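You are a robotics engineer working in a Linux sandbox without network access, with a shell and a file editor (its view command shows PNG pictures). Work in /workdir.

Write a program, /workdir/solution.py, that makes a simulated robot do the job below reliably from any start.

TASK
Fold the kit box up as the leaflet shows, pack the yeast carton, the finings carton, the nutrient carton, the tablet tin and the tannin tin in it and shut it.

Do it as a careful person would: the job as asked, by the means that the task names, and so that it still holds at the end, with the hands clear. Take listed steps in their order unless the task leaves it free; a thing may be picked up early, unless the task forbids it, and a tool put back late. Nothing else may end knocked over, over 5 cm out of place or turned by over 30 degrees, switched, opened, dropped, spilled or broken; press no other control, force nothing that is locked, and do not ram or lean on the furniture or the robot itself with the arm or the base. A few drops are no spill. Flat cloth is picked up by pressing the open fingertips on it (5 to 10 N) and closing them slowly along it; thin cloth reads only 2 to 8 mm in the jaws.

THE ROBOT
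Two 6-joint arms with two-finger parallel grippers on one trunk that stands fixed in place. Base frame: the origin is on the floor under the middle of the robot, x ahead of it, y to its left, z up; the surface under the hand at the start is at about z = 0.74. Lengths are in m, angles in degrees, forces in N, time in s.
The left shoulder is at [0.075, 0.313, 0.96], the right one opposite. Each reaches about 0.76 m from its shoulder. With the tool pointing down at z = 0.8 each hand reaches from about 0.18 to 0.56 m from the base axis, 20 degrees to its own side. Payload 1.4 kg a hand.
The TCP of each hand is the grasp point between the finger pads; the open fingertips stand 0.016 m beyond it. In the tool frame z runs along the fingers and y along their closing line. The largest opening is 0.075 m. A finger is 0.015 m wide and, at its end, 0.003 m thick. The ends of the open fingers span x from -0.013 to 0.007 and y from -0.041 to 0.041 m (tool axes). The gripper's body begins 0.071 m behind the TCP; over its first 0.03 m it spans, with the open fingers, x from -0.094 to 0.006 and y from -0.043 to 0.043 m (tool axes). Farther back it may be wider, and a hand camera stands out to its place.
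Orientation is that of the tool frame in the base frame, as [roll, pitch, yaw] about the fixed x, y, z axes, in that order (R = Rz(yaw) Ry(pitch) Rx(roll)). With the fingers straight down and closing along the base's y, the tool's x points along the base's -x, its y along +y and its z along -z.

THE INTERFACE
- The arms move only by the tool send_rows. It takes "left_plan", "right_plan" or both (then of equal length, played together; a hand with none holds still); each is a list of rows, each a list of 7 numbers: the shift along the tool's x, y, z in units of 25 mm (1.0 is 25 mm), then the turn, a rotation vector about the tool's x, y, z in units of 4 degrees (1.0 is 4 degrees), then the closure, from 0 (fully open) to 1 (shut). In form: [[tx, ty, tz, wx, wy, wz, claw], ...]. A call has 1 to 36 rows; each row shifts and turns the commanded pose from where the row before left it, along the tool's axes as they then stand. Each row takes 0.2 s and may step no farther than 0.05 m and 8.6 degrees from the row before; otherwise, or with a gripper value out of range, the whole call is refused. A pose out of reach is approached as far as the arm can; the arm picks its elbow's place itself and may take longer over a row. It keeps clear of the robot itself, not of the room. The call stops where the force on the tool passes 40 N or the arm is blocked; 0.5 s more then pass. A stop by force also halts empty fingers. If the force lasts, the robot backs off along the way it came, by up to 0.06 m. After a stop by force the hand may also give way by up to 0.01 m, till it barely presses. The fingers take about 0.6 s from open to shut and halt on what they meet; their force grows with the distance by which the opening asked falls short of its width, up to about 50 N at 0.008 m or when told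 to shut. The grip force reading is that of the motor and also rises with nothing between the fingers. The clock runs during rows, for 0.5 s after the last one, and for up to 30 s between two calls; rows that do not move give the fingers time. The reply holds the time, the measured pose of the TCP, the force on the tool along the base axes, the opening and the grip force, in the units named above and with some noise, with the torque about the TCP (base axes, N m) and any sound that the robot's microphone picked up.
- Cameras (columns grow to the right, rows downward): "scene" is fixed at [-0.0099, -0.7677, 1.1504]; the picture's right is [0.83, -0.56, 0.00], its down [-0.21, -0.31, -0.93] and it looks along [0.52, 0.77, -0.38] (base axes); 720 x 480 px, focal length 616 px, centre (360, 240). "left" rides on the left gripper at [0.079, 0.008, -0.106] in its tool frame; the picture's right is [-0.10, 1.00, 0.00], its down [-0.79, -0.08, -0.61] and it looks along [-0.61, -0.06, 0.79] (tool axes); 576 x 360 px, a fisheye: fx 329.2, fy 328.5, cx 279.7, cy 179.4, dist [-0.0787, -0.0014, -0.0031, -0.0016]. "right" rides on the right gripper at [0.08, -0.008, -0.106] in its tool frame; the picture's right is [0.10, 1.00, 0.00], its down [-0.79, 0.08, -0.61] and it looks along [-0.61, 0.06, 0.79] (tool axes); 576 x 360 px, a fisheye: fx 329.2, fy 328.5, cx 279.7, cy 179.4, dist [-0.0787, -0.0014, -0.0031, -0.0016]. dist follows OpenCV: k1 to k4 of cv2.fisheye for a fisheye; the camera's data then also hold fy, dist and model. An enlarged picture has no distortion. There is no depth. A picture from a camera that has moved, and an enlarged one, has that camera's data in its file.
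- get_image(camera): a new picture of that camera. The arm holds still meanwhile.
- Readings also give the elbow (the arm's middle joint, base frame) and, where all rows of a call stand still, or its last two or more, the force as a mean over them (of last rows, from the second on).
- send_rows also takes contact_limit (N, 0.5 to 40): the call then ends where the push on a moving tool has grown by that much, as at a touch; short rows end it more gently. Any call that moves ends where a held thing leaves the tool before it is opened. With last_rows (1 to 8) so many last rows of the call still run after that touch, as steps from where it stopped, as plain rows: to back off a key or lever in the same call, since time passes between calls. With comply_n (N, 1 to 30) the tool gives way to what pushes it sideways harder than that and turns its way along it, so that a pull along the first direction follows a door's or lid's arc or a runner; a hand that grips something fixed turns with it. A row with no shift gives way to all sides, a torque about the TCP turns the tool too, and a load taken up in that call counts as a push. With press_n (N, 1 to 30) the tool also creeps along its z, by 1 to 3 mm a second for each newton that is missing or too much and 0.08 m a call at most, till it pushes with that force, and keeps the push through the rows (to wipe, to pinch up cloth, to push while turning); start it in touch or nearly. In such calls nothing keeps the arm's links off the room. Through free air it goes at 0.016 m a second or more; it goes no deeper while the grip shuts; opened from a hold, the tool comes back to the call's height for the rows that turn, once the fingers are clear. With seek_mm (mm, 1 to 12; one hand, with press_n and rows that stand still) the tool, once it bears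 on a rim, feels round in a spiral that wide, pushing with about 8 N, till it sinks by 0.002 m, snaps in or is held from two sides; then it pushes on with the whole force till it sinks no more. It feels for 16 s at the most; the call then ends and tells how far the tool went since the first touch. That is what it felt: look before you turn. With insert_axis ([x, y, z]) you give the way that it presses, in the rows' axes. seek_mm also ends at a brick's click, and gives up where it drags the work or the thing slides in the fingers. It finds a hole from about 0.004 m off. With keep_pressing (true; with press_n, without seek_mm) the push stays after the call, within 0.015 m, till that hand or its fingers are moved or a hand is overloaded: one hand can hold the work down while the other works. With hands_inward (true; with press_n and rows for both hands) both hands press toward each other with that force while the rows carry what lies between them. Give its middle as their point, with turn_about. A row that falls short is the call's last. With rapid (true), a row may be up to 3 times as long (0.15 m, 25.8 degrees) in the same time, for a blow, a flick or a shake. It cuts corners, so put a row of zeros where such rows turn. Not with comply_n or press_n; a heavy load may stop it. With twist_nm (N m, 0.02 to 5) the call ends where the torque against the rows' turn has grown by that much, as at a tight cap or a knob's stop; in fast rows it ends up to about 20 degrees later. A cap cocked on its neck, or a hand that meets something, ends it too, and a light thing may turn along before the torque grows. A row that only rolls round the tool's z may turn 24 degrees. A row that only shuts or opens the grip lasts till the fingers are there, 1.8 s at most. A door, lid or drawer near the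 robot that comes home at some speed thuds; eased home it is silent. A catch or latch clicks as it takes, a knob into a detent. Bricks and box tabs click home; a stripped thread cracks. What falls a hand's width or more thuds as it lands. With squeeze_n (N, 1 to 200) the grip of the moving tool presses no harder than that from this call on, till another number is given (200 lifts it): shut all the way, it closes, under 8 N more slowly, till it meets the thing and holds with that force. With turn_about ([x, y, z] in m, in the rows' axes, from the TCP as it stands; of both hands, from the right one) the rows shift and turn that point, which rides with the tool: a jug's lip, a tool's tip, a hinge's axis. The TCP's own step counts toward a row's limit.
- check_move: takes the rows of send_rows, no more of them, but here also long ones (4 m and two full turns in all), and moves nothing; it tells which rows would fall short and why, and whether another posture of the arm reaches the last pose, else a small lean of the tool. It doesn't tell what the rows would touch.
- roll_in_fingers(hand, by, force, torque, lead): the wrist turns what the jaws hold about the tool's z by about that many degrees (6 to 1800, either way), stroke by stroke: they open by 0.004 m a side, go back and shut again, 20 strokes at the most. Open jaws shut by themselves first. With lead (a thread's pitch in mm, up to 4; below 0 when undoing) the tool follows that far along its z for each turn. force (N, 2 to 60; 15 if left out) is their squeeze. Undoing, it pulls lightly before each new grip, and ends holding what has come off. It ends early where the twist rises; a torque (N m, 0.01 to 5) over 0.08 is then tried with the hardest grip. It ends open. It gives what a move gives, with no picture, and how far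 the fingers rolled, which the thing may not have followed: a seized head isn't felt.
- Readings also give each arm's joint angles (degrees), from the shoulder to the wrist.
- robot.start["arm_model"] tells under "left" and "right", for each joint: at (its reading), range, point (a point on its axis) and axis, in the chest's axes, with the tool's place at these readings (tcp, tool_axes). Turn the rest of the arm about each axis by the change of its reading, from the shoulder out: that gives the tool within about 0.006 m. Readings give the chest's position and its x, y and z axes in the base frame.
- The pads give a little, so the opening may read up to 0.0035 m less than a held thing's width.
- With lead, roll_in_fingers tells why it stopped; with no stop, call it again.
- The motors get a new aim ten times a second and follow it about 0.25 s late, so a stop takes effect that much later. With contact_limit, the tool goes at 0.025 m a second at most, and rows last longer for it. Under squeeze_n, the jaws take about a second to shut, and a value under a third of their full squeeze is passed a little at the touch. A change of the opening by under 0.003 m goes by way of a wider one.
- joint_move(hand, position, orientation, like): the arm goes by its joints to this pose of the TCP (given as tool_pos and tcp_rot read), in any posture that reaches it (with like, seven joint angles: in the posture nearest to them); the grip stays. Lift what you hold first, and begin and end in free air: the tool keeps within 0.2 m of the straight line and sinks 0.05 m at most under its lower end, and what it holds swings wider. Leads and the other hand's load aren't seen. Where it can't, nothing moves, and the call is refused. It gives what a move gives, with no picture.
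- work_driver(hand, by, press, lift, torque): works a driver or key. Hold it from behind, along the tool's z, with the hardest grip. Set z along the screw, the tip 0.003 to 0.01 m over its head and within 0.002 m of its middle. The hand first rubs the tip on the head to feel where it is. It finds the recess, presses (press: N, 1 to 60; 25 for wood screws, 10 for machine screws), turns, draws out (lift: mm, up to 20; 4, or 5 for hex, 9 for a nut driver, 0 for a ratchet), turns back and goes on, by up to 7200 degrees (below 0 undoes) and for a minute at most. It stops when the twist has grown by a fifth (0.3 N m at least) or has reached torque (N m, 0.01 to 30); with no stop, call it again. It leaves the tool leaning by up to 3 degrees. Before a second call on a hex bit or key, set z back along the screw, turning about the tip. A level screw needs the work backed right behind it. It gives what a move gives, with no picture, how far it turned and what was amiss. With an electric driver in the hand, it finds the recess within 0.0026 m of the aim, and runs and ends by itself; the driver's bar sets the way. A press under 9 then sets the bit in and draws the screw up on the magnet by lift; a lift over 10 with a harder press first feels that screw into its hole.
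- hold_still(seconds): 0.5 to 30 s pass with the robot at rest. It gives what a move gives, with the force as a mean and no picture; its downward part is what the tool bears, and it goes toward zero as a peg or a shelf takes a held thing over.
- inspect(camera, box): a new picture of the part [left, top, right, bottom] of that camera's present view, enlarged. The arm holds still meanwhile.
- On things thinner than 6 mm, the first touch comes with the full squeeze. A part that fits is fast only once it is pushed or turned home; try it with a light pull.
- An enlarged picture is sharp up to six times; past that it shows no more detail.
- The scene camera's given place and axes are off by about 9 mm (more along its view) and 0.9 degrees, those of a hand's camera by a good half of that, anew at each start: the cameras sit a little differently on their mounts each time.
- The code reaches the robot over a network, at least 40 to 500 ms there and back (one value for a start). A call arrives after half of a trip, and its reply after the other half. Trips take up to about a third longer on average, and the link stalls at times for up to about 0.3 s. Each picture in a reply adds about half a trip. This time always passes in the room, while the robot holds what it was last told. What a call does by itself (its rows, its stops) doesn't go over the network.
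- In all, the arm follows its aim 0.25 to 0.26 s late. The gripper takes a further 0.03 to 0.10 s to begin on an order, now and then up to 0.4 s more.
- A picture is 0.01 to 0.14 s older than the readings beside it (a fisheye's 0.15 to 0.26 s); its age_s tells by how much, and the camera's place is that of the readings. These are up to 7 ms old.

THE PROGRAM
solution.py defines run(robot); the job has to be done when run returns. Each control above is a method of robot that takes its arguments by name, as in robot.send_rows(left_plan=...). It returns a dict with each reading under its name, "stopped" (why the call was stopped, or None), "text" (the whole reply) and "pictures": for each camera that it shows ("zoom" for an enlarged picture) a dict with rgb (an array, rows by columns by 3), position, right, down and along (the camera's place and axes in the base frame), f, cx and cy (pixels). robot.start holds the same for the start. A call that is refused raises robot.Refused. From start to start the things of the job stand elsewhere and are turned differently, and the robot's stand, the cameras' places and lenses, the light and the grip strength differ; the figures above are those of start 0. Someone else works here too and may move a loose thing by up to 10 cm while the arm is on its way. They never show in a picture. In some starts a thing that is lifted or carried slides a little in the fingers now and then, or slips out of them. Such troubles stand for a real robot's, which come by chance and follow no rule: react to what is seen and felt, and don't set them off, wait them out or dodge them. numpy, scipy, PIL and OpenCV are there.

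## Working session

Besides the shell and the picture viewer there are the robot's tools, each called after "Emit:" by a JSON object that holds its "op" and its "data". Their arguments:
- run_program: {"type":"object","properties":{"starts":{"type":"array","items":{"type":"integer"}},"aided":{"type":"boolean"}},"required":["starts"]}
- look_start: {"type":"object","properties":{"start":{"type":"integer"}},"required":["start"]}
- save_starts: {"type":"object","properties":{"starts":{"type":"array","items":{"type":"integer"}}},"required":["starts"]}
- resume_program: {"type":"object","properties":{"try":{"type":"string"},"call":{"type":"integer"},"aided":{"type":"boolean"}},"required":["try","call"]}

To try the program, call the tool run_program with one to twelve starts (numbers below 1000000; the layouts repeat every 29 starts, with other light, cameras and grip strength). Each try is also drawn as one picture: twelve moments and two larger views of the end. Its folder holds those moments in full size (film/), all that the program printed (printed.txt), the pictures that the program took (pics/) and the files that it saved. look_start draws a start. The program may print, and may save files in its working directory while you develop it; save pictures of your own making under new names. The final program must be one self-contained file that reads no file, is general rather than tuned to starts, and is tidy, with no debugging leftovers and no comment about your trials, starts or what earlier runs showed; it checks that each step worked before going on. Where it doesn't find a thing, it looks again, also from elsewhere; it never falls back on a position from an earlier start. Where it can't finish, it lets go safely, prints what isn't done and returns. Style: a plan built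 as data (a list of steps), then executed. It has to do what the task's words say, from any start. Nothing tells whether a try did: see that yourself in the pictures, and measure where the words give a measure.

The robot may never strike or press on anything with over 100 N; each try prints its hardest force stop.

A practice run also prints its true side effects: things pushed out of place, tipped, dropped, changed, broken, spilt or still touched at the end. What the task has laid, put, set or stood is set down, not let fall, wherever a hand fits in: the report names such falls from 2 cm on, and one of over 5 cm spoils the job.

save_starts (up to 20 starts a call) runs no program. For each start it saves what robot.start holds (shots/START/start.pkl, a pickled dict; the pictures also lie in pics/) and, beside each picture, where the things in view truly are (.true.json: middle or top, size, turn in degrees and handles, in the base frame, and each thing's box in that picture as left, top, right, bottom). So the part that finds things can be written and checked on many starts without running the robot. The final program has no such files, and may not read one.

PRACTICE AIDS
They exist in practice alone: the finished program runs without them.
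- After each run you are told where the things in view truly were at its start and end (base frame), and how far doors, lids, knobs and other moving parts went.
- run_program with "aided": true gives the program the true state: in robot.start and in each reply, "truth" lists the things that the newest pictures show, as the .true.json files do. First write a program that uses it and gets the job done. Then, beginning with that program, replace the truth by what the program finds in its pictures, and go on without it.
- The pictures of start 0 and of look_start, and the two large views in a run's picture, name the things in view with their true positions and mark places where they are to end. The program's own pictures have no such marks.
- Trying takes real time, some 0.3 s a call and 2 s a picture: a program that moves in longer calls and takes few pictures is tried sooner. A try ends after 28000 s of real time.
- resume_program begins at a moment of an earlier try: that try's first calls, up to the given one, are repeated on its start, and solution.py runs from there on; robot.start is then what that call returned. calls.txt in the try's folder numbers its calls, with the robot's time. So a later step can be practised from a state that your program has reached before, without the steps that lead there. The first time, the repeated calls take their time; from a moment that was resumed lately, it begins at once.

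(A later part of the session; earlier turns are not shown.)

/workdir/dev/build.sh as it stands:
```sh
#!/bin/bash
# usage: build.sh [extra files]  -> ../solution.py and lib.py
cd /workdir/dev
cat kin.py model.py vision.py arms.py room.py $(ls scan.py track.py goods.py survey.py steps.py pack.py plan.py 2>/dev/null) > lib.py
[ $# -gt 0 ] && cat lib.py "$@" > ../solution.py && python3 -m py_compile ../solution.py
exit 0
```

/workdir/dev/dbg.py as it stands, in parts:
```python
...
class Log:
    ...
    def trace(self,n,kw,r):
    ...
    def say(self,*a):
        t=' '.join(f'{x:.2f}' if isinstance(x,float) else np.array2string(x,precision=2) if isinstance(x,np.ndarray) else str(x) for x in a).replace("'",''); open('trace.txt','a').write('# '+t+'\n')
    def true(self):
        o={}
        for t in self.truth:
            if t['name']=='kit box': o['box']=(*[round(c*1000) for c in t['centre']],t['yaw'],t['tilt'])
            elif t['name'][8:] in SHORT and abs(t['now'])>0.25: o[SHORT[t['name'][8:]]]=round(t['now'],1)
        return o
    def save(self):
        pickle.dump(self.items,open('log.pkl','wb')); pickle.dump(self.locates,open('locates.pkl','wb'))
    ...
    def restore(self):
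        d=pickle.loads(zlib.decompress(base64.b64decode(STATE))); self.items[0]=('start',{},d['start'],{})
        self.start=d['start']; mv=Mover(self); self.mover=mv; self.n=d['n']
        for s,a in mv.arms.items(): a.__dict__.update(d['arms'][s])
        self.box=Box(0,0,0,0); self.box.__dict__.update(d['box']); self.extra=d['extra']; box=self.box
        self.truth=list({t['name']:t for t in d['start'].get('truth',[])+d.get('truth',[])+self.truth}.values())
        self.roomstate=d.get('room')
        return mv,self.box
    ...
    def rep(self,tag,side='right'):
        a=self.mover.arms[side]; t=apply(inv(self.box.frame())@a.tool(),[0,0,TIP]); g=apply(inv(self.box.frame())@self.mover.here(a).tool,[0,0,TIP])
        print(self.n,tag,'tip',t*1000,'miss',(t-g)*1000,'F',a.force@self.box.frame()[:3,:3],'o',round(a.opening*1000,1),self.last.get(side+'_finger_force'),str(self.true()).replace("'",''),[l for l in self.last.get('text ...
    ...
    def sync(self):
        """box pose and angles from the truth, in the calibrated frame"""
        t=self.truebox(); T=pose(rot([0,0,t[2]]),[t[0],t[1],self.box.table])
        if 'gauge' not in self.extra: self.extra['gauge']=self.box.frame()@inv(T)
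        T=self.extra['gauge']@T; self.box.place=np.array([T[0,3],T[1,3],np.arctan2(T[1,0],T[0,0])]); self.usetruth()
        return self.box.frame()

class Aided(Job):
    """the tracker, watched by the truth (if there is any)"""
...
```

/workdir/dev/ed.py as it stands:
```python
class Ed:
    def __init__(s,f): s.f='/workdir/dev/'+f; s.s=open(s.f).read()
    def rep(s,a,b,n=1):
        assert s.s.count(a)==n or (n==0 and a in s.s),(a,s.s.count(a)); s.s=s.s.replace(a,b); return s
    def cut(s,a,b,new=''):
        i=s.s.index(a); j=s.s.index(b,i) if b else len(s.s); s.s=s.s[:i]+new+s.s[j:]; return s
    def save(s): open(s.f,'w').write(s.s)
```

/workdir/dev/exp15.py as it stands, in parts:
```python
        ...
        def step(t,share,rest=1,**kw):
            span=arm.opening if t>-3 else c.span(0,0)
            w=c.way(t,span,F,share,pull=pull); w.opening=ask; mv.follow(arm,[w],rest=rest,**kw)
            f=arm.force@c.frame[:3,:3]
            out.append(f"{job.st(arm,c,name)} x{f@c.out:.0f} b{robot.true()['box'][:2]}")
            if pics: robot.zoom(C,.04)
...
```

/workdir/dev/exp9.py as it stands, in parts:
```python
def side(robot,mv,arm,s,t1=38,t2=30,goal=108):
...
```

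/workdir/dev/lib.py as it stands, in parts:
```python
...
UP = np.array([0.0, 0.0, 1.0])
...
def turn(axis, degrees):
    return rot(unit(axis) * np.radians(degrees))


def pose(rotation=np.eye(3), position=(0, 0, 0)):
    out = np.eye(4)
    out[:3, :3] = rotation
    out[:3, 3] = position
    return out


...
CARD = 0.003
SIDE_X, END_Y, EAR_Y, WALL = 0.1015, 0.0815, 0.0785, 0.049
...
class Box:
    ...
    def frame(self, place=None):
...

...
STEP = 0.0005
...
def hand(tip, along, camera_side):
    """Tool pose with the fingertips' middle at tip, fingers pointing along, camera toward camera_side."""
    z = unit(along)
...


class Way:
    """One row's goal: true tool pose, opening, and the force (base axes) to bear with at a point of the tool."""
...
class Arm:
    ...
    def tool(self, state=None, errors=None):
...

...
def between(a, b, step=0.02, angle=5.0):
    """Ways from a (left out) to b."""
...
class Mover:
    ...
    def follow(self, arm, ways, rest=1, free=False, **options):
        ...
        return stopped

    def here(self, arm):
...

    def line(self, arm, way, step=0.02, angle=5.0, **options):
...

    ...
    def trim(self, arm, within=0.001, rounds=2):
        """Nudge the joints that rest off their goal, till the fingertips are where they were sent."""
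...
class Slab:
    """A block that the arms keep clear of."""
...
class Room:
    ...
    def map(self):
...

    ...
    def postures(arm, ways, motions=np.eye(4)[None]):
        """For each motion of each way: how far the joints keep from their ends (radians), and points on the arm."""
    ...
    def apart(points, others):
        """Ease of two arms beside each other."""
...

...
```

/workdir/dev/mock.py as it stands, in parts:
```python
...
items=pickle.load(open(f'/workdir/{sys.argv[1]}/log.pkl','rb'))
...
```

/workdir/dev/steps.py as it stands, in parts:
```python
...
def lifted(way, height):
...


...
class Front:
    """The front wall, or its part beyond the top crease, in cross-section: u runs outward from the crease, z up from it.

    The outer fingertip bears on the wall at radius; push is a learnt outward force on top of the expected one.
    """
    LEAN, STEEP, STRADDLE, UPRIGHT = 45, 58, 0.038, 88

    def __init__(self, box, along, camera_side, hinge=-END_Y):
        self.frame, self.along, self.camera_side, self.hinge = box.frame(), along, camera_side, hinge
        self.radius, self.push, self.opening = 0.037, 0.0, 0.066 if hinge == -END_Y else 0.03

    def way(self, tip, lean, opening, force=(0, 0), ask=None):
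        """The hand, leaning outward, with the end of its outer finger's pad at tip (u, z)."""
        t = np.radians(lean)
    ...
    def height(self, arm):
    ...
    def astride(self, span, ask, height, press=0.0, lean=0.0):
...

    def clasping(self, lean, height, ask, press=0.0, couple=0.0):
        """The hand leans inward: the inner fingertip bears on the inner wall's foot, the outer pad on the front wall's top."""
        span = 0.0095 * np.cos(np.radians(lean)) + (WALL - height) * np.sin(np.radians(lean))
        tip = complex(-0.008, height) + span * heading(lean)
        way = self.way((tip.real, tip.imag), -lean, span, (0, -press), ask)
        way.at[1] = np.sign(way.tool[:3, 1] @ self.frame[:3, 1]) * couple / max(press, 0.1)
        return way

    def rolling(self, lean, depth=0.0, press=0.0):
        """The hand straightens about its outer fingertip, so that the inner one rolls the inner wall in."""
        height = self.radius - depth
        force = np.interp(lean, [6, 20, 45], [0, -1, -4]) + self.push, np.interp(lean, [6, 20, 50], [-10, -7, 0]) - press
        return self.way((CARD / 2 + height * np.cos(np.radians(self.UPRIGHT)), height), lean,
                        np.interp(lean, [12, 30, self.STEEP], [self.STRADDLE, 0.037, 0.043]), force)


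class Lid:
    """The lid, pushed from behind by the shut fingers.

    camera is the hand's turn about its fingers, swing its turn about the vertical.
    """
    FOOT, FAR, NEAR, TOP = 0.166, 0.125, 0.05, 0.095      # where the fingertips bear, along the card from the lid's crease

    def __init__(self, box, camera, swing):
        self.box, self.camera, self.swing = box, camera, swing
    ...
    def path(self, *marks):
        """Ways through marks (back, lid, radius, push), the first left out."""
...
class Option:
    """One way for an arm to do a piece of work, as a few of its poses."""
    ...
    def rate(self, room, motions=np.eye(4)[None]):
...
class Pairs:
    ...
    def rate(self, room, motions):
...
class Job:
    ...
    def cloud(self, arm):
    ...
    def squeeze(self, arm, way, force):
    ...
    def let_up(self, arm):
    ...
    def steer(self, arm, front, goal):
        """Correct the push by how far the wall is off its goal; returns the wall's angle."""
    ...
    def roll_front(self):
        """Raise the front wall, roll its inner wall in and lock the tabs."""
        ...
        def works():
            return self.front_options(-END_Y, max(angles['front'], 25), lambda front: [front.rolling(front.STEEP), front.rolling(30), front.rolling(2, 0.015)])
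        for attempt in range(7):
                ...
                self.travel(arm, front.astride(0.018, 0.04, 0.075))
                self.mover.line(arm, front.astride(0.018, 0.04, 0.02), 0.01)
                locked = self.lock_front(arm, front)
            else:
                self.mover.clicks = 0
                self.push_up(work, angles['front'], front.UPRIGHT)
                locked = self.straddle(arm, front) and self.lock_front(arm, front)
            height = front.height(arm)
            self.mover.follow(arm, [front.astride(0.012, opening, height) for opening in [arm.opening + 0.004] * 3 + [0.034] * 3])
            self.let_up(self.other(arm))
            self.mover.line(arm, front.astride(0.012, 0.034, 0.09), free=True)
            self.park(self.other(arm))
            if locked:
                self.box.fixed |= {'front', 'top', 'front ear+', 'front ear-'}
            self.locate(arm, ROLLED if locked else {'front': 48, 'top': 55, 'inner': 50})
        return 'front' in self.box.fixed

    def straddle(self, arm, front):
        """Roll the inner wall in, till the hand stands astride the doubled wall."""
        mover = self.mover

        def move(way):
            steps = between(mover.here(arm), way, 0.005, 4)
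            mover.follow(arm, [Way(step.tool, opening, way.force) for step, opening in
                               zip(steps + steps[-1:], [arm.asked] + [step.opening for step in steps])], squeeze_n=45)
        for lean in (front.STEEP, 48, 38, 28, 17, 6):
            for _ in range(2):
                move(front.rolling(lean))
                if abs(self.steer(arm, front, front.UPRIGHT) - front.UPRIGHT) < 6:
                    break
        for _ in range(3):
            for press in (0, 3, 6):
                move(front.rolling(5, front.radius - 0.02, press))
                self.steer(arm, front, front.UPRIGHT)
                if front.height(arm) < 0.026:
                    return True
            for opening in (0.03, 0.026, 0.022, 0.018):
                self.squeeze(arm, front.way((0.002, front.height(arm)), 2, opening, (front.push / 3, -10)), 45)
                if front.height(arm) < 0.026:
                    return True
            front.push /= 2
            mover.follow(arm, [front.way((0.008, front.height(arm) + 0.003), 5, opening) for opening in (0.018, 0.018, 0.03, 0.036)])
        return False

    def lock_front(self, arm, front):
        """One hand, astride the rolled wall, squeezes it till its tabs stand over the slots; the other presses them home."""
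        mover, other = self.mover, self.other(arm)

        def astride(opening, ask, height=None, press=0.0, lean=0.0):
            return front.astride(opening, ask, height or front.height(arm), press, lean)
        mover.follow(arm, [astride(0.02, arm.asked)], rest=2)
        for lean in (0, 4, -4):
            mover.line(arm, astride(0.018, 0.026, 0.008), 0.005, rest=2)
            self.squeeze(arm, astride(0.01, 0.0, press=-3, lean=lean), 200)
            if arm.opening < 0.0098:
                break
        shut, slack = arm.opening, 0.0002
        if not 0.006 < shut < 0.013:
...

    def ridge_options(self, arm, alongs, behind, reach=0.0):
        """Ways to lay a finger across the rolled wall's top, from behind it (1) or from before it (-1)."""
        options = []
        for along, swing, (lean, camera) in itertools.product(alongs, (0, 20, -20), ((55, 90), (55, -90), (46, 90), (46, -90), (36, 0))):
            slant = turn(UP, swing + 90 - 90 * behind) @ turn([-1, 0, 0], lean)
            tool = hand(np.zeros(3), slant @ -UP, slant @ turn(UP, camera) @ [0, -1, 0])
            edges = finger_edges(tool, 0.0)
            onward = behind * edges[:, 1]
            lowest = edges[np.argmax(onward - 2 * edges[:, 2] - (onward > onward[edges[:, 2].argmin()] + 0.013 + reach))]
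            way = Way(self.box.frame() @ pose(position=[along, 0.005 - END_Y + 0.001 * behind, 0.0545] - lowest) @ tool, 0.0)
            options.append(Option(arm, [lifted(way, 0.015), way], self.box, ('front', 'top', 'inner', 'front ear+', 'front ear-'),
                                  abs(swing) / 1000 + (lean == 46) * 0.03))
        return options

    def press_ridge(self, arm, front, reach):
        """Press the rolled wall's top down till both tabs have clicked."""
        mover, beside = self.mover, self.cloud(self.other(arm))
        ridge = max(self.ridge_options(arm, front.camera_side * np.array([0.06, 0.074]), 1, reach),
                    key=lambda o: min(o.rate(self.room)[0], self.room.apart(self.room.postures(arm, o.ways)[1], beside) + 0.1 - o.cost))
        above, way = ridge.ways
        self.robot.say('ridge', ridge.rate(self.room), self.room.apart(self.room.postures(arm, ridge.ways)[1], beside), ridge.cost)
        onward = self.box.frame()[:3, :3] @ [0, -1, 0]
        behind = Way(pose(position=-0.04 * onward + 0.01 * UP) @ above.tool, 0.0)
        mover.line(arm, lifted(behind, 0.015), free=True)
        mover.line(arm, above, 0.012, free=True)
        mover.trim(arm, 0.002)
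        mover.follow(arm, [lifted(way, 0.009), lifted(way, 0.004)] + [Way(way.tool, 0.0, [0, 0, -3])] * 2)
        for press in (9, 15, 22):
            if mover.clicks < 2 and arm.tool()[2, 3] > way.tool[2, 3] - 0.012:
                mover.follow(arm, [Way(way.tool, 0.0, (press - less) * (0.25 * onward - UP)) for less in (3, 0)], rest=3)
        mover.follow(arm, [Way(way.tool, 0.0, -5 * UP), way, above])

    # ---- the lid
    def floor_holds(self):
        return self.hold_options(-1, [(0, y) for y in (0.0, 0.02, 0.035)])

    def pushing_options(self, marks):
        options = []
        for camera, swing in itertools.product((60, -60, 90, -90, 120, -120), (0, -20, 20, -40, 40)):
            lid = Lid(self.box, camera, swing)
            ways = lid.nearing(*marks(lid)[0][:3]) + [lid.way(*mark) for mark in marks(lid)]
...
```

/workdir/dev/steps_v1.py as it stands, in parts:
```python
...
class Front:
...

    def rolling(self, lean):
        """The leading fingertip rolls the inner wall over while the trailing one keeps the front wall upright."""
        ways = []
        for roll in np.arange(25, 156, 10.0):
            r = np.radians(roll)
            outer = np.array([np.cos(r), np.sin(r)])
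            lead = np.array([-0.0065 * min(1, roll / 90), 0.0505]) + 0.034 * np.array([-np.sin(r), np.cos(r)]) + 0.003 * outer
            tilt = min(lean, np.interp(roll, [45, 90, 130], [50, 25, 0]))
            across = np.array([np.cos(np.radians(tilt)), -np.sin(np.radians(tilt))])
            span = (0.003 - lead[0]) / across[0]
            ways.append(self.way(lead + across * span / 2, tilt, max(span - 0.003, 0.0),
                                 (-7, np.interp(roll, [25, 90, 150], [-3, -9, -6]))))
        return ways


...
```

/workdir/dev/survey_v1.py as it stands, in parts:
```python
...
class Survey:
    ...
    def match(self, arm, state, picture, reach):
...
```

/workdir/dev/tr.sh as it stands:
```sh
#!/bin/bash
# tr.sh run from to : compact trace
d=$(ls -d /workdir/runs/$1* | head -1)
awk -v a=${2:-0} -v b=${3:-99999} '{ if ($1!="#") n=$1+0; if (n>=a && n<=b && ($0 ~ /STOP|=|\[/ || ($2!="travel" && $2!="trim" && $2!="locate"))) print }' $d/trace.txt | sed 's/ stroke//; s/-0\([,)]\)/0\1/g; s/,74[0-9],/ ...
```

```bash
cd /workdir/dev; ./tr.sh 076_start20 337 490 150 | grep -v "sight\| view\|goal" | sed 's/ play//; s/ m([^)]*)//' | head -150
```

```text
338 R(106,442,182) z(1,1) F(0,-1,0) o75.2 g0 box=339,-61,-171,0 side+=67 be+=61 fe+=68 front=21 top=5 inner=54 be-=75 side-=75 fe-=76
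339 L(111,1,83) z(20,1) F(1,-4,0) o75.0 g0
340 L(111,0,18) z(20,0) F(0,0,1) o75.0 g0
341 L(110,2,19) z(20,1) F(-3,2,22) o74.7 g0
342 L(98,2,12) z(22,-1) F(2,0,16) o32.6 g2 box=337,-62,-170,0 side+=91 fe+=65 front=3
343 L(116,3,78) z(22,1) F(0,0,-1) o75.0 g0 box=339,-61,-170,0 side+=73 front=11
344 L(86,-36,137) z(1,-1) F(-1,3,0) o75.0 g0
346 L(82,-78,125) z(3,22) F(-2,2,1) o75.0 g0
# fit 0.42 True []
# err [-1  0  0] {front: 5}
# square side+ left 20 [0.09]
348 L(108,4,80) z(20,1) F(2,-5,-1) o75.0 g0
349 L(110,0,22) z(20,0) F(0,1,2) o75.0 g0
350 L(110,2,19) z(20,1) F(0,-4,21) o74.3 g0
351 L(96,2,12) z(20,0) F(3,0,17) o33.7 g3 side+=92 front=1
352 L(116,3,81) z(22,1) F(-1,-1,-1) o74.8 g0 side+=73 front=10
353 L(81,-76,126) z(3,22) F(-1,2,0) o74.8 g0
355 L(106,0,141) z(0,-1) F(1,-4,-1) o74.8 g0
# fit 0.55 True []
# err [-1  2  0] 
# square side- right 6 [0.14]
357 L(-35,-577,180) z(1,-1) F(-2,-1,1) o74.8 g0
358 R(-107,0,64) z(-5,0) F(3,2,0) o75.2 g0
359 R(-107,-1,13) z(-6,0) F(-1,0,1) o75.2 g0
360 R(-107,-2,5) z(-5,0) F(0,-2,18) o75.1 g0
361 R(-94,-3,4) z(-8,-1) F(-3,1,10) o26.5 g4 box=341,-62,-170,0 side-=92 front=0
362 R(-116,5,70) z(-6,1) F(-1,1,0) o75.0 g0 box=333,-64,-169,0 front=9 side-=81
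363 R(-75,43,140) z(1,0) F(-3,-2,0) o75.0 g0
365 R(-40,-54,130) z(-25,38) F(1,3,0) o75.0 g0
# fit 0.54 True []
# err [ 1  2 -1] 
# pair 0.11 0.10 0.15
# hold {kind: (right, 20, 0, 1)} 0.11 [12. 25.  5.]
367 R(11,24,52) z(0,-20) F(-2,0,-1) o0.0 g0
368 R(12,24,19) z(0,-20) F(-1,-1,1) o0.0 g0
369 R(12,25,3) z(0,-20) F(0,0,21) o0.0 g0
# pull {how: (0.0, 1, 0.2)} [0.15]
370 L(-2,-161,72) z(1,21) F(-1,0,1) o36.1 g0
371 L(0,-147,36) z(1,21) F(0,0,2) o36.1 g0
372 L(-1,-146,36) z(1,21) F(0,-1,1) o2.2 g57
373 L(1,-110,73) z(1,-12) F(2,-4,-4) o2.2 g57 side+=67 fe+=72 front=53 inner=44 fe-=78
374 L(-6,-133,55) z(0,8) F(-1,2,0) o36.2 g0 fe+=68 front=24 inner=50 fe-=76
375 L(-7,-137,97) z(-1,8) F(0,0,-2) o36.2 g0 side-=78
376 L(75,-94,115) z(-21,4) F(-1,2,0) o74.9 g0
378 L(0,-115,139) z(0,0) F(2,-2,-1) o74.9 g0
# fit 0.47 True []
# err [ 0 -1 -1] {front: -7, top: 7, side+: 4}
# push up 0.00 1
380 L(-1,-137,110) z(1,45) F(-2,1,0) o66.5 g0
381 L(-1,-138,105) z(1,45) F(0,1,1) o66.5 g0
382 L(1,-124,51) z(1,45) F(0,0,1) o66.5 g0
383 L(-2,-111,31) z(1,45) F(1,-1,0) o66.5 g0
384 L(-2,-88,45) z(1,46) F(0,-2,-2) o66.2 g1 front=38
385 L(-1,-82,51) z(0,45) F(1,-2,-6) o66.2 g2 front=49
386 L(0,-78,57) z(1,49) F(0,-3,-2) o66.2 g2 fe+=75 front=60 fe-=80
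387 L(0,-74,63) z(1,55) F(0,-4,-1) o66.2 g2 fe+=81 front=71 fe-=84
388 L(-1,-67,66) z(0,58) F(2,-6,2) o66.0 g2 fe+=92 front=86 fe-=88
389 L(-1,-70,60) z(1,59) F(-1,-3,1) o42.7 g1 fe+=99 front=91 top=4 fe-=92
390 L(-1,-66,57) z(1,49) F(1,-3,-2) o41.4 g1 fe+=103 front=93 inner=54 fe-=101
391 L(-2,-64,53) z(1,39) F(0,-3,1) o39.4 g0 side+=71 fe+=110 front=95 top=6 inner=62 fe-=112
392 L(-3,-62,55) z(1,30) F(2,-5,7) o37.3 g0 fe+=113 top=8 inner=64 fe-=116
393 L(-3,-63,57) z(1,19) F(1,-5,14) o37.3 g1 side+=74 fe+=115 front=97
394 L(-3,-64,61) z(1,8) F(1,-5,19) o37.2 g0 top=10 inner=67 fe-=117
395 L(-2,-63,59) z(2,7) F(1,-8,28) o37.2 g0 side+=75 fe+=118 top=12 fe-=119
396 L(-2,-64,56) z(2,6) F(0,-5,28) o37.4 g0 inner=69
397 L(-2,-65,55) z(2,6) F(0,-6,30) o37.4 g0 side+=77 fe+=119 top=14
398 L(-2,-66,60) z(0,3) F(2,-2,5) o30.3 g0 fe+=112 front=91 top=10 inner=78 fe-=109
399 L(-3,-67,60) z(0,2) F(0,0,6) o26.9 g2 fe+=108 front=89 inner=79 fe-=105
400 L(-3,-69,60) z(0,2) F(-1,3,9) o21.9 g2 fe+=106 fe-=102
401 L(-3,-71,60) z(0,2) F(-1,3,10) o18.2 g1 fe+=102 front=86 inner=82 fe-=99
402 L(-2,-77,68) z(0,4) F(1,-4,1) o35.6 g0 side+=74 fe+=86 front=80 top=7 inner=75 fe-=87
403 L(-3,-64,55) z(0,6) F(-1,-6,27) o38.1 g0 side+=79 fe+=104 front=92 top=11 inner=82 fe-=96
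404 L(-2,-65,51) z(1,6) F(-2,-6,28) o38.1 g0 inner=84
405 L(-1,-67,47) z(1,6) F(-2,-6,29) o38.1 g0 side+=82 top=13 inner=87
406 L(-3,-68,48) z(-1,2) F(1,-2,6) o30.6 g3 fe+=90 front=89 top=10 inner=102 fe-=90
407 L(-3,-69,48) z(-1,2) F(0,0,7) o27.4 g6 inner=105
408 L(-3,-71,47) z(-1,2) F(0,2,10) o24.4 g10 inner=109
409 L(-3,-72,48) z(-1,2) F(-1,2,11) o20.5 g17 inner=113
410 L(-2,-71,57) z(1,5) F(2,-3,3) o35.8 g0 side+=78 top=8 inner=86
411 L(-2,-66,43) z(1,5) F(0,-6,22) o37.6 g0 side+=81 fe+=91 top=14 inner=102 fe-=92
412 L(-3,-63,35) z(1,5) F(0,-4,18) o38.1 g2 top=17 inner=107
413 L(-3,-63,28) z(1,5) F(-1,-2,19) o38.8 g5 side+=84 top=21 inner=110
414 L(-2,-65,28) z(0,3) F(2,-1,0) o38.3 g2 fe+=90 top=18 inner=114 fe-=90
415 L(-3,-69,28) z(0,2) F(-1,-1,11) o26.6 g6 side+=85 top=25 inner=119
# variant 8 6 24 0
416 L(-3,-69,25) z(0,-4) F(1,-2,3) o29.5 g4 top=20 inner=125
417 L(-3,-71,25) z(-1,-4) F(1,-2,3) o26.9 g8 top=22
418 L(-3,-72,24) z(0,-8) F(1,-2,10) o26.1 g6 top=28
419 L(-4,-74,24) z(-1,-8) F(1,-3,8) o22.4 g16 side+=87 top=34
420 reseat joint_move top=42 inner=123
421 L(-4,-75,26) z(-1,-8) F(2,-4,-1) o19.9 g8
422 reseat joint_move
423 L(-4,-74,27) z(-1,-8) F(3,-3,-1) o19.8 g8
424 reseat joint_move
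425 L(-4,-73,26) z(-1,-9) F(2,0,4) o26.2 g6 top=36
426 reseat joint_move
# variant 15 10 24 0
427 L(-3,-70,17) z(-1,-4) F(-2,3,2) o27.4 g1 top=33 inner=121
428 L(-3,-75,17) z(0,-5) F(0,1,1) o19.3 g9 top=41 inner=124
429 L(-3,-78,17) z(0,-9) F(2,-2,12) o16.2 g8 top=52
430 L(-3,-80,17) z(-1,-10) F(1,-2,12) o13.5 g11 top=57 inner=122
431 reseat joint_move top=58
432 L(-2,-79,19) z(0,-9) F(2,-4,0) o13.4 g10
433 reseat joint_move inner=120
434 L(-2,-79,20) z(0,-9) F(3,-4,0) o13.4 g10
435 reseat joint_move
436 L(-2,-77,19) z(0,-9) F(3,-3,0) o18.0 g3 top=53
437 reseat joint_move
# variant 8 22 8 1
438 L(-1,-74,17) z(0,-6) F(-1,3,-2) o22.1 g2 top=47 inner=116
439 L(0,-77,18) z(0,-6) F(0,0,0) o15.3 g5 top=50 inner=122
440 L(-2,-78,8) z(0,-7) F(1,-2,14) o13.1 g14 top=56 STOP row 4 (left hand): the force on the too
441 R(12,24,4) z(0,-22) F(-1,1,11) o0.0 g0
442 R(12,24,4) z(0,-22) F(-1,2,22) o0.0 g0
443 L(-2,-79,6) z(0,-8) F(0,-1,11) o13.2 g7 top=58
444 L(-2,-79,6) z(0,-8) F(-1,-1,24) o13.2 g7 inner=120
445 L(-1,-79,7) z(-1,-9) F(0,-1,-3) o17.2 g7 top=51 inner=122
# variant 25 14 24 0
446 L(-2,-74,10) z(-1,-5) F(-2,3,-1) o21.2 g2 top=47 inner=119
447 L(-2,-80,11) z(0,-6) F(0,0,0) o10.3 g25 top=58 inner=122
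448 L(-2,-81,12) z(0,-10) F(3,-4,14) o13.5 g25 top=60 inner=120
449 L(-2,-80,13) z(0,-10) F(1,-2,14) o13.6 g26
450 reseat joint_move
451 L(-2,-79,16) z(0,-9) F(3,-5,0) o13.6 g26
452 reseat joint_move
453 L(-2,-79,17) z(0,-9) F(1,-4,0) o13.5 g26
454 reseat joint_move
455 L(-2,-78,15) z(0,-9) F(1,-2,-2) o15.9 g6 top=55
456 reseat joint_move top=53
# variant 14 22 8 1
457 L(0,-75,16) z(0,-6) F(-2,4,-2) o22.2 g2 top=48 inner=115
458 L(0,-80,17) z(0,-7) F(0,1,-3) o11.2 g11 top=57 inner=121
459 L(-1,-79,18) z(0,-8) F(1,-3,21) o12.1 g16 top=60 inner=120
460 L(1,-81,15) z(0,-8) F(-1,-1,26) o12.3 g18
461 L(1,-81,12) z(0,-8) F(0,-1,28) o12.4 g17
462 L(-2,-80,2) z(0,-8) F(-1,1,6) o16.2 g0 top=56 STOP row 2 (left hand): the force on the too
463 R(13,24,4) z(0,-22) F(0,1,9) o0.0 g0
464 R(13,24,4) z(0,-22) F(0,1,21) o0.0 g0
# variant 40 18 24 0
465 L(-1,-76,6) z(-1,-5) F(-2,3,-1) o20.7 g2 top=50 inner=117
466 L(-2,-81,6) z(-1,-6) F(-1,1,0) o10.3 g32 top=57 inner=122
467 L(-2,-82,7) z(-1,-10) F(3,-5,18) o13.5 g37 top=60 inner=120
468 L(-2,-82,8) z(-1,-13) F(0,-4,18) o15.3 g38
469 L(-2,-82,9) z(-1,-12) F(0,-4,18) o15.3 g38
470 L(-2,-82,10) z(-1,-12) F(0,-5,18) o15.3 g38
471 L(-3,-86,7) z(-2,-14) F(-1,3,18) o19.1 g0
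472 L(-5,-77,3) z(-1,11) F(-1,2,19) o34.4 g0 top=49 inner=111
473 R(14,45,71) z(-1,-23) F(0,-1,-1) o0.0 g0 box=332,-53,-169,0 front=88 top=45 inner=103
474 L(-3,-67,39) z(1,2) F(0,0,-2) o34.2 g4 box=307,-13,773,-170,4 back=-3 top=41 side-=87
475 R(88,489,181) z(0,1) F(-1,-1,-1) o0.0 g0
```

```bash
cd /workdir/dev; cat tp.py; awk '/STEP 5/,/STEP 6/' ../runs/075_start21/trace.txt | grep -v "sight\| view\|fit\|err" | sed 's/ play//' | cut -c1-130 | grep -v "o7[45]" | head -60
```

```text
import re,sys,glob
for f in sorted(glob.glob('../runs/07[345]_start*/trace.txt')):
    L=open(f).read().split('\n'); st={'top':0,'inner':0}; i=0; cur=None; out=[]
    for l in L:
        if l.startswith('# top ('): cur=[f"({st['top']}/{st['inner']})"]; out.append(cur); continue
        if l.startswith('# fit') or l.startswith('# STEP'):
            if cur is not None: cur.append(f"-> {st['top']}/{st['inner']}")
            cur=None
        if l.startswith('#') or not l: continue
        st.update({k:int(v) for k,v in re.findall(r' (top|inner)=(-?\d+)',l)})
        m=re.search(r'[LR]\((\S+),(\S+),(\S+)\) m\((\S+)\) z\((\S+),(\S+)\) F\((\S+)\) o(\S+) g(\d+)',l)
        if cur is not None and m and float(m[8])<60 and int(m[3])<30 and (int(m[9])>3 or abs(int(m[6]))>25):
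            cur.append(f"y{m[2]} o{m[8]} g{m[9]} z{abs(int(m[6]))} {st['top']}/{st['inner']};")
    if '075' in f or '074' in f:
        for c in out: print(f[8:20].replace('_start','.').replace('/t',''),*c)
# STEP 5 lift the inner wall off the table top 13
# top (top, right, 0.018, 1) 42 [0.07]
281 R(6,-156,56) m(-12,-2,6) z(-3,-1) F(2,2,-0) o59.7 g0
282 R(13,-152,45) m(-5,1,-3) z(-2,0) F(1,1,1) o59.7 g0
283 R(9,-160,5) m(-9,-0,-3) z(-2,3) F(2,2,0) o71.8 g0
284 R(7,-164,9) m(-10,-5,2) z(-2,3) F(1,0,-0) o71.8 g0
285 R(19,-158,6) m(1,5,-2) z(-0,4) F(1,1,1) o71.8 g0
286 R(18,-158,3) m(-0,2,2) z(0,2) F(1,2,16) o71.7 g0
287 R(18,-158,3) m(-0,-0,0) z(1,2) F(2,1,26) o71.6 g0
288 R(17,-153,2) m(-1,0,-1) z(0,2) F(0,-4,19) o61.1 g16 box=394,-140,742,-167,0
289 R(17,-153,2) m(-0,0,-1) z(1,2) F(0,-3,18) o61.1 g16
290 R(17,-153,2) m(-0,0,-1) z(1,2) F(0,-3,18) o61.1 g16
291 R(17,-146,22) m(-1,1,-6) z(0,-43) F(1,-3,11) o48.6 g0 box=395,-142,742,-167,0
292 R(17,-152,13) m(-1,-1,-0) z(0,-20) F(2,2,6) o49.0 g0
293 R(15,-162,52) m(-3,-2,-1) z(-1,-0) F(2,4,-0) o72.1 g0 box=396,-144,742,-167,0
# top (top, right, 0.036, 1) 42 [0.07]
298 R(30,-149,47) m(-3,4,-3) z(-1,-0) F(2,2,0) o60.0 g0
299 R(32,-150,40) m(-2,4,-8) z(-1,1) F(0,0,-0) o60.0 g0
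300 R(26,-162,6) m(-8,-2,-2) z(-2,2) F(1,2,-0) o70.9 g0
301 R(25,-162,6) m(-7,-2,-2) z(-2,3) F(2,2,-0) o70.9 g0
302 R(36,-155,4) m(3,4,-2) z(0,4) F(-1,-1,-1) o70.9 g0
303 R(33,-157,4) m(-0,3,3) z(-0,3) F(0,4,20) o70.6 g0
304 R(33,-158,4) m(-0,-0,-0) z(0,3) F(2,6,29) o70.4 g0
305 R(33,-155,3) m(-2,-2,-2) z(-0,2) F(-1,-4,16) o54.6 g16 box=396,-140,742,-167,0
306 R(32,-151,22) m(-2,-0,-4) z(-1,-43) F(-0,-2,12) o47.8 g0 box=398,-143,742,-166,0 top=7
307 R(31,-158,14) m(-2,-1,-2) z(-0,-20) F(2,1,10) o48.6 g0
308 R(29,-172,52) m(-4,-5,-2) z(-2,-0) F(2,3,0) o71.9 g0 box=399,-147,742,-166,0
# top (top, right, 0.036, 1) 42 [0.08]
313 R(27,-150,47) m(-6,1,-3) z(-2,-0) F(3,2,1) o59.5 g0
314 R(28,-149,42) m(-4,2,-6) z(-1,0) F(-1,0,1) o59.5 g0
315 R(21,-160,5) m(-11,-2,-3) z(-2,3) F(2,1,1) o71.7 g0
316 R(26,-159,3) m(-6,-2,-4) z(-1,3) F(-3,1,2) o71.6 g0
317 R(31,-158,3) m(-3,2,-3) z(-1,3) F(-1,-1,-2) o71.6 g0
318 R(32,-157,3) m(-0,1,2) z(0,2) F(1,3,17) o71.4 g0
319 R(34,-156,2) m(2,1,-1) z(1,2) F(-0,-0,26) o71.4 g0
320 R(32,-152,3) m(-1,1,-0) z(-0,2) F(-1,-4,18) o62.1 g15
321 R(32,-152,2) m(-1,1,-1) z(-0,2) F(-1,-3,18) o62.1 g16
322 R(32,-153,2) m(-1,1,-1) z(-0,2) F(-0,-4,17) o61.7 g16
323 R(31,-150,23) m(-2,-2,-4) z(-0,-44) F(0,-2,12) o50.8 g0 box=400,-150,742,-166,0 top=14 fe-=73
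324 R(31,-156,12) m(-3,-0,-0) z(-1,-18) F(2,1,8) o48.8 g0
# {box: (402, -152, 742, -166.0, 0), front ear+: 72.5, side+: 73.5, top: 14.1, back ear+: 65.3, front ear-: 73.3, side-: 70.1, bac
# STEP 6 crease the front walls top 56
```

```bash
cd /workdir/dev; cat > sd3.py <<'EOF'
import re,sys,glob
for f in sorted(glob.glob(f'../runs/{sys.argv[1]}_start*/trace.txt')):
    st={'side+':0,'side-':0}; mx=dict(st); out=[]
    for l in open(f):
        m=re.match(r'# STEP (\d+)',l)
        if m and int(m[1]) in (1,3,5,7): out.append(f"S{m[1]} {st['side+']}/{st['side-']}"+(f" max {mx['side+']}/{mx['side-']}" if m[1]=='1' else ''))
        if l[0]!='#':
            for k,v in re.findall(r' (side[+-])=(-?\d+)',l): st[k]=int(v); mx[k]=max(mx[k],int(v))
    print(f[8:20],*out,sep=' | ')
EOF
python3 sd3.py 075; python3 sd3.py 074
```

```text
075_start10/ | S1 77/73 max 142/132 | S3 71/64 | S5 70/65
075_start16/ | S1 74/78 max 135/140 | S3 74/78 | S5 72/70 | S7 70/70
075_start20/ | S1 73/81 max 134/143 | S3 72/77 | S5 67/75 | S7 67/75
075_start21/ | S1 75/81 max 134/141 | S3 68/77 | S5 75/70 | S7 75/70
075_start22/ | S1 74/76 max 133/137 | S3 68/77
075_start23/ | S1 79/79 max 139/141 | S3 73/73 | S5 63/66 | S7 63/71
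075_start24/ | S1 76/78 max 139/138 | S3 71/77 | S5 69/74
075_start25/ | S1 79/79 max 136/141 | S3 65/80 | S5 74/72 | S7 70/72
075_start26/ | S1 81/82 max 146/142 | S3 76/76 | S5 77/75 | S7 77/75
075_start27/ | S1 77/72 max 140/130 | S3 75/70 | S5 75/66 | S7 75/66
075_start28/ | S1 78/81 max 138/141 | S3 78/78 | S5 62/74 | S7 62/74
075_start3/t | S1 83/83 max 142/144 | S3 74/81 | S5 76/73 | S7 76/73
074_start11/ | S1 68/78 max 122/136 | S3 61/94 | S5 64/78 | S7 64/78
074_start14/ | S1 77/77 max 138/139 | S3 64/73 | S5 51/68 | S7 51/68
074_start15/
074_start16/ | S1 75/77 max 133/139 | S3 69/75 | S5 74/69 | S7 57/69
074_start17/ | S1 68/79 max 125/142 | S3 60/79 | S5 32/77 | S7 32/77
074_start18/ | S1 70/80 max 128/140
074_start19/ | S1 73/79 max 132/140 | S3 65/73 | S5 71/68 | S7 71/68
074_start2/t
074_start20/ | S1 76/79 max 133/142 | S3 72/78 | S5 74/75 | S7 69/75
074_start4/t | S1 73/81 max 132/140
074_start5/t | S1 70/80 max 124/143
074_start8/t | S1 75/79 max 134/141 | S3 69/78 | S5 73/77 | S7 73/77
```

```bash
cd /workdir/dev; cat > /tmp/p.py <<'EOF'
import sys; sys.path.insert(0,'/workdir/dev')
from ed import Ed
e=Ed('steps.py')
e.rep("LEAN, STEEP, STRADDLE, UPRIGHT = 45, 58, 0.038, 88","LEAN, STEEP, UPRIGHT = 45, 58, 86")
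e.cut("    def clasping(self","    def rolling(self",'''    def clasping(self, height, ask, press=0.0):
        """Astride the rolled wall, a little leant inward: the inner fingertip bears on its foot, the outer pad on its top."""
        span = 0.0095 + (WALL - height) * 0.06
        return self.way((span - 0.008, height), -3.5, span, (0, -press), ask)

''')
e.cut("    def rolling(self","class Lid:",'''    def rolling(self, lean):
        """The hand straightens about its outer fingertip and closes, so that the inner one rolls the inner wall in."""
        force = np.interp(lean, [6, 20, 45], [0, -1, -4]) + self.push, np.interp(lean, [6, 20, 50], [-10, -7, 0])
        return self.way((CARD / 2 + self.radius * np.cos(np.radians(self.UPRIGHT)), self.radius), lean,
                        np.interp(lean, [6, 38, self.STEEP], [0.024, 0.035, 0.043]), force)

    def doubling(self, opening, press):
        """The inner fingertip goes on round the wall's top, till the inner wall hangs down."""
        return self.way((0.0025, 0.052 - np.sqrt(0.027 ** 2 - (opening - 0.003) ** 2)), 3, opening, (self.push / 2, -press))


''')
e.rep("front.rolling(2, 0.015)]","front.clasping(0.015, 0.02)]")
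e.cut("    def straddle(self","    def ridge_options",'''    def straddle(self, arm, front):
        """Roll the inner wall in, till the hand stands astride the doubled wall."""
        mover = self.mover

        def move(way):
            steps = between(mover.here(arm), way, 0.005, 4)
            mover.follow(arm, [Way(step.tool, way.opening, way.force) for step in steps + steps[-1:]], squeeze_n=25)
        for lean in (front.STEEP, 48, 38, 28, 17, 6):
            move(front.rolling(lean))
            if arm.opening > arm.asked + 0.006:
                return False
            self.steer(arm, front, front.UPRIGHT)
        for press in (10, 14, 18, 18):
            for opening in (0.02, 0.016, 0.012):
                move(front.doubling(opening, press))
            if front.height(arm) < 0.036 and arm.opening < 0.018:
                return True
            mover.follow(arm, [front.way((0.004, front.height(arm) + 0.004), 5, opening, (0, -3)) for opening in (0.016, 0.02, 0.026, 0.026)])
            move(front.rolling(6))
        return False

    def lock_front(self, arm, front):
        """One hand holds the rolled wall shut and strokes it down; if need be, the other presses on its top till the tabs click."""
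        mover, other = self.mover, self.other(arm)

        def stroke(force):
            wide = arm.opening + 0.005
            mover.follow(arm, [front.clasping(front.height(arm), wide)] * 2 + [front.clasping(0.016, wide, 8 * (front.height(arm) > 0.02))] * 3)
            self.squeeze(arm, front.clasping(0.016, 0.0), force)
            if mover.clicks < 2:
                mover.follow(arm, [front.clasping(height, 0.0, 15) for height in (0.013, 0.01, 0.007, 0.004)], rest=3)
                mover.follow(arm, [front.clasping(front.height(arm), 0.0, 2)])
        for force in (10, 16):
            if mover.clicks < 2:
                stroke(force)
        if mover.clicks < 2 and arm.opening < 0.017:
            self.let_up(other)
            self.press_ridge(other, front, stroke)
        return mover.clicks >= 2

''')
e.cut("    def press_ridge(self","    # ---- the lid",'''    def press_ridge(self, arm, front, stroke):
        """Press the rolled wall's top down, at one place after another across it, while the other hand strokes it."""
        mover, beside, options = self.mover, self.cloud(self.other(arm)), []
        for along, swing, lean in itertools.product((0.06, 0.074), (0, 20, -20), (34, 40)):
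            slant = turn(UP, swing) @ turn([-1, 0, 0], lean)
            way = Way(self.box.frame() @ hand([along * front.camera_side, 0.005 - END_Y, 0.058], slant @ -UP, slant @ [0, -1, 0]), 0.0)
            options.append(Option(arm, [lifted(way, 0.012), way], self.box, ('front', 'top', 'inner', 'front ear+', 'front ear-'), abs(swing) / 1000 + lean / 2000))
        ridge = max(options, key=lambda o: min(o.rate(self.room)[0], self.room.apart(self.room.postures(arm, o.ways)[1], beside) + 0.1 - o.cost))
        self.robot.say('ridge', ridge.rate(self.room), self.room.apart(self.room.postures(arm, ridge.ways)[1], beside), ridge.cost)
        onward = self.box.frame()[:3, :3] @ [0, -1, 0]

        def at(reach, lift=0.0, press=0.0):
            return Way(pose(position=reach * onward + lift * UP) @ ridge.ways[1].tool, 0.0, press * (0.2 * onward - UP))
        mover.line(arm, at(-0.04, 0.035), free=True)
        for reach, force in ((0.005, 10), (0.0, 10), (0.009, 14), (-0.004, 10), (0.003, 7)):
            mover.line(arm, at(reach, 0.01), 0.012, free=True)
            mover.trim(arm, 0.002)
            mover.follow(arm, [at(reach, 0.005), at(reach), at(reach, 0, 3), at(reach, 0, 3), at(reach, 0, 7)], rest=2)
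            if arm.tool()[2, 3] > at(reach, -0.013).tool[2, 3]:
                mover.follow(arm, [at(reach, 0, press) for press in (12, 17, 22)], rest=3)
                if mover.clicks < 2:
                    stroke(force)
            mover.follow(arm, [at(reach, 0, 10), at(reach, 0, 4), at(reach), at(reach, 0.01)])
            if mover.clicks >= 2:
                break

''')
e.rep("""            self.mover.follow(arm, [front.astride(0.012, opening, height) for opening in [arm.opening + 0.004] * 3 + [0.034] * 3])
""","""            self.mover.follow(arm, [front.astride(0.012, opening, height) for opening in [arm.opening + 0.004] * 3 + [0.034 if locked else 0.06] * 3])
""")
e.rep("self.mover.line(arm, front.astride(0.012, 0.034, 0.09), free=True)","self.mover.line(arm, front.astride(0.012, arm.asked, 0.09), free=True)")
e.save()
EOF
python3 /tmp/p.py
cat > exp40.py <<'EOF'
class T(Aided):
    def locate(self,arm,expected={}):
        if 'front' in expected and expected['front']>40: raise SystemExit
        Aided.locate(self,arm,expected)
def run(robot):
    import traceback
    robot=Log(robot)
    try:
        mv,box=robot.restore(); job=robot.job=T(robot,mv,box)
        d=robot.roomstate; job.room.table,job.room.edge=d['table'],d['edge']; job.room.things={k:Slab(*v) for k,v in d['things'].items()}; job.room.map()
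        if robot.truth: robot.sync()
        if robot.r.__class__.__name__=='Mock':
            job.straddle=lambda a,f:(Job.straddle(job,a,f),True)[1]
        print(job.roll_front(),robot.true())
    except SystemExit: print(robot.true(),mv.clicks)
    except Exception: print(traceback.format_exc()[-900:])
    finally: robot.save()
EOF
./build.sh dbg.py state.py exp40.py;  STOPS=1 python3 mock.py runs/075_start20 337 | tail
```

```text
  STOP 357 row 1 (left hand): the arm was blocked
{'box': (339, -61, 742, -171.0, 0), 'side+': 66.8, 'back ear+': 61.0, 'front ear+': 67.8, 'front': 20.9, 'top': 5.2, 'inner': 53.9, 'back ear-': 75.4, 'side-': 75.2, 'front ear-': 75.6} 0
mock calls 57
```

Emit:
{"op": "resume_program", "data": {"try": "075_start20", "call": 337, "aided": true}}

```text
start 20: the program ran to its end; ended at 889 s after 41 calls; force stops 0; side effects: none; picture: runs/077_start20/film.png
truly, at the start (base frame, m): kit box middle [0.399, -0.064, 0.741], turned 160.0 degrees; yeast carton middle [0.507, 0.345, 0.754], turned -15.0 degrees; kit box inside top [0.398, -0.066, 0.743], turned 160.0 degrees; finings carton middle [0.53, 0.264, 0.755], turned -15.0 degrees; nutrient carton middle [0.471, 0.205, 0.755], turned -15.0 degrees; tablet tin middle [0.598, 0.321, 0.755], turned -15.0 degrees; tannin tin middle [0.562, 0.181, 0.755], turned -15.0 degrees; kit box right side middle [0.28, -0.021, 0.741], turned to 0.0 degrees (shut 90.0, open 0.0); kit box right back ear middle [0.245, -0.121, 0.741], turned to 0.0 degrees (shut 90.0, open 0.0); kit box right front ear middle [0.317, 0.08, 0.741], turned to -0.0 degrees (shut 90.0, open 0.0); kit box back wall middle [0.363, -0.164, 0.741], turned to -0.0 degrees (shut 90.0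, open 0.0); kit box front wall middle [0.435, 0.036, 0.741], turned to -0.0 degrees (shut 90.0, open 0.0); kit box right lid wing middle [0.219, -0.223, 0.741], turned to 0.0 degrees (shut 90.0, open 0.0); kit box wall top middle [0.444, 0.062, 0.741], turned to -0.0 degrees (shut 90.0, open 0.0); kit box inner wall middle [0.453, 0.088, 0.741], turned to -0.0 degrees (shut 90.0, open 0.0); kit box lid middle [0.329, -0.259, 0.741], turned to -0.0 degrees (shut 90.0, open 0.0)
truly, at the end (base frame, m): kit box middle [0.341, -0.071, 0.741], turned -171.0 degrees; yeast carton middle [0.507, 0.345, 0.754], turned -15.0 degrees; kit box inside top [0.341, -0.073, 0.743], turned -171.0 degrees; finings carton middle [0.53, 0.264, 0.755], turned -15.0 degrees; nutrient carton middle [0.471, 0.205, 0.755], turned -15.0 degrees; tablet tin middle [0.598, 0.321, 0.755], turned -15.0 degrees; tannin tin middle [0.562, 0.181, 0.755], turned -15.0 degrees; kit box inner wall middle [0.325, 0.028, 0.808], turned to 61.7 degrees (shut 90.0, open 0.0); kit box wall top middle [0.323, 0.039, 0.785], turned to 5.2 degrees (shut 90.0, open 0.0); kit box front wall middle [0.326, 0.023, 0.762], turned to 54.7 degrees (shut 90.0, open 0.0); kit box right front ear middle [0.247, 0.0, 0.773], turned to 76.2 degrees (shut 90.0, open 0.0); kit box left front ear middle [0.404, 0.022, 0.77], turned to 81.1 degrees (shut 90.0, open 0.0); kit box left side middle [0.445, -0.055, 0.766], turned to 80.8 degrees (shut 90.0, open 0.0); kit box right side middle [0.234, -0.089, 0.765], turned to 73.3 degrees (shut 90.0, open 0.0); kit box left back ear middle [0.433, -0.143, 0.77], turned to 75.3 degrees (shut 90.0, open 0.0); kit box right back ear middle [0.271, -0.175, 0.772], turned to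 60.9 degrees (shut 90.0, open 0.0)
truly, parts that move: kit box right side turns from 90 (shut) to 0 (open) degrees: 0 at the start, 0 to 82.8 on the way, 73.3 at the end; kit box right back ear turns from 90 (shut) to 0 (open) degrees: 0 at the start, 0 to 61 on the way, 60.9 at the end; kit box right front ear turns from 90 (shut) to 0 (open) degrees: -0 at the start, -0 to 120.4 on the way, 76.2 at the end; kit box back wall turns from 90 (shut) to 0 (open) degrees: -0 at the start, -0 to 0.8 on the way, -0 at the end; kit box front wall turns from 90 (shut) to 0 (open) degrees: -0 at the start, -0 to 97 on the way, 54.7 at the end; kit box right lid wing turns from 90 (shut) to 0 (open) degrees: 0 at the start, 0 to 0 on the way, 0 at the end; kit box wall top turns from 90 (shut) to 0 (open) degrees: -0 at the start, -0 to 14.5 on the way, 5.2 at the end; kit box inner wall turns from 90 (shut) to 0 (open) degrees: -0 at the start, -0 to 111.3 on the way, 61.7 at the end
{'box': (341, -71, 741, -171.0, 0), 'side+': 73.3, 'back ear+': 60.9, 'front ear+': 76.2, 'front': 54.7, 'top': 5.2, 'inner': 61.7, 'back ear-': 75.3, 'side-': 80.8, 'front ear-': 81.1} 0
```

```bash
cd /workdir/dev; ./tr.sh 077_start20 337 490 150 | grep -v "sight\| view\|goal" | sed 's/ play//; s/ m([^)]*)//' | head -150
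```

```text
338 R(5,51,51) z(0,-26) F(1,0,0) o15.2 g0 box=339,-61,-171,0 side+=67 be+=61 fe+=68 front=21 top=5 inner=54 be-=75 side-=75 fe-=76
339 R(2,51,17) z(0,-26) F(0,0,1) o0.0 g0
340 R(1,52,6) z(0,-26) F(1,0,22) o0.0 g0
# push up 0.00 1
341 L(1,-137,102) z(0,45) F(-2,0,2) o66.2 g0
342 L(-2,-124,54) z(0,45) F(-1,-1,1) o66.2 g0
343 L(-3,-111,34) z(0,45) F(2,-1,1) o66.2 g0
344 L(1,-95,37) z(0,44) F(0,-2,-2) o66.3 g0 front=28
345 L(0,-85,48) z(0,45) F(1,-4,-2) o66.2 g2 front=44
346 L(1,-75,62) z(1,50) F(0,-3,-2) o66.5 g2 fe+=77 front=65 fe-=81
347 L(1,-75,63) z(0,54) F(0,-3,-1) o66.5 g2 fe+=80 front=70 fe-=83
348 L(0,-68,66) z(0,58) F(2,-5,0) o66.3 g2 fe+=90 front=84 fe-=88
349 L(1,-73,57) z(0,58) F(0,-3,1) o43.4 g1 fe+=92
350 L(0,-68,54) z(1,49) F(1,-3,0) o39.1 g0 fe+=104 front=92 inner=57 fe-=98
351 L(0,-68,53) z(0,40) F(1,-4,4) o35.4 g1 side+=69 fe+=110 front=94 top=8 inner=61 fe-=104
352 L(-1,-65,55) z(0,30) F(2,-3,8) o31.7 g2 side+=72 fe+=115 front=97 inner=65 fe-=118
353 L(-1,-65,57) z(0,20) F(2,-2,13) o28.0 g2 fe+=117 inner=68
354 L(0,-64,60) z(1,9) F(1,-1,19) o24.1 g2 side+=74
355 L(-1,-63,60) z(1,7) F(1,-2,21) o20.6 g2 fe+=120 top=9 inner=69 fe-=121
356 L(0,-66,59) z(1,6) F(0,1,25) o17.6 g11
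357 L(0,-67,59) z(1,6) F(0,1,26) o14.5 g14
358 L(0,-71,59) z(1,5) F(0,-2,3) o26.0 g0 fe+=117 inner=72 fe-=116
359 L(0,-72,58) z(1,7) F(-1,2,22) o24.1 g2 side+=76 inner=73
360 L(-1,-67,60) z(1,6) F(1,-2,25) o20.2 g1 fe+=118
361 L(1,-68,58) z(1,6) F(-1,0,29) o18.6 g13
362 L(0,-68,58) z(1,6) F(0,0,28) o18.5 g21 side+=77 inner=75
363 L(1,-77,60) z(1,5) F(1,-3,2) o25.7 g0 fe+=102 front=89 inner=78 fe-=93
364 L(1,-75,57) z(1,7) F(-1,1,22) o24.4 g2 fe+=105 front=91 inner=82 fe-=95
365 L(0,-71,55) z(1,5) F(1,-3,28) o20.5 g0 side+=79 top=11
366 L(2,-73,53) z(2,5) F(0,0,31) o19.1 g19 top=9 inner=86
367 L(2,-74,53) z(1,5) F(-1,0,31) o17.8 g20 inner=88
368 L(1,-76,57) z(1,5) F(0,-3,3) o26.1 g0 fe+=90 front=90 inner=86 fe-=90
369 L(1,-78,52) z(1,6) F(-1,2,20) o23.9 g1 inner=97
370 L(0,-73,51) z(1,4) F(1,-2,27) o20.1 g1 side+=81 top=14 inner=100
371 L(1,-75,49) z(1,4) F(-1,0,29) o18.1 g10 inner=106
372 L(1,-75,48) z(1,4) F(0,1,29) o17.2 g20 side+=83 inner=111
373 L(2,-71,49) z(1,6) F(1,-3,3) o26.4 g0 side+=81 top=10 inner=101
374 L(0,-72,45) z(1,7) F(-1,3,17) o24.5 g2 top=14 inner=107
375 L(1,-77,52) z(0,0) F(2,-2,3) o59.5 g0 top=10 inner=92
376 R(2,66,77) z(0,-28) F(0,0,0) o0.0 g0
377 L(1,-88,87) z(0,-1) F(0,0,-1) o59.5 g0 box=341,-71,-171,0 side+=73 fe+=76 front=55 top=5 inner=62 fe-=81
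378 R(104,424,188) z(0,1) F(-1,0,0) o0.0 g0 side-=81
```

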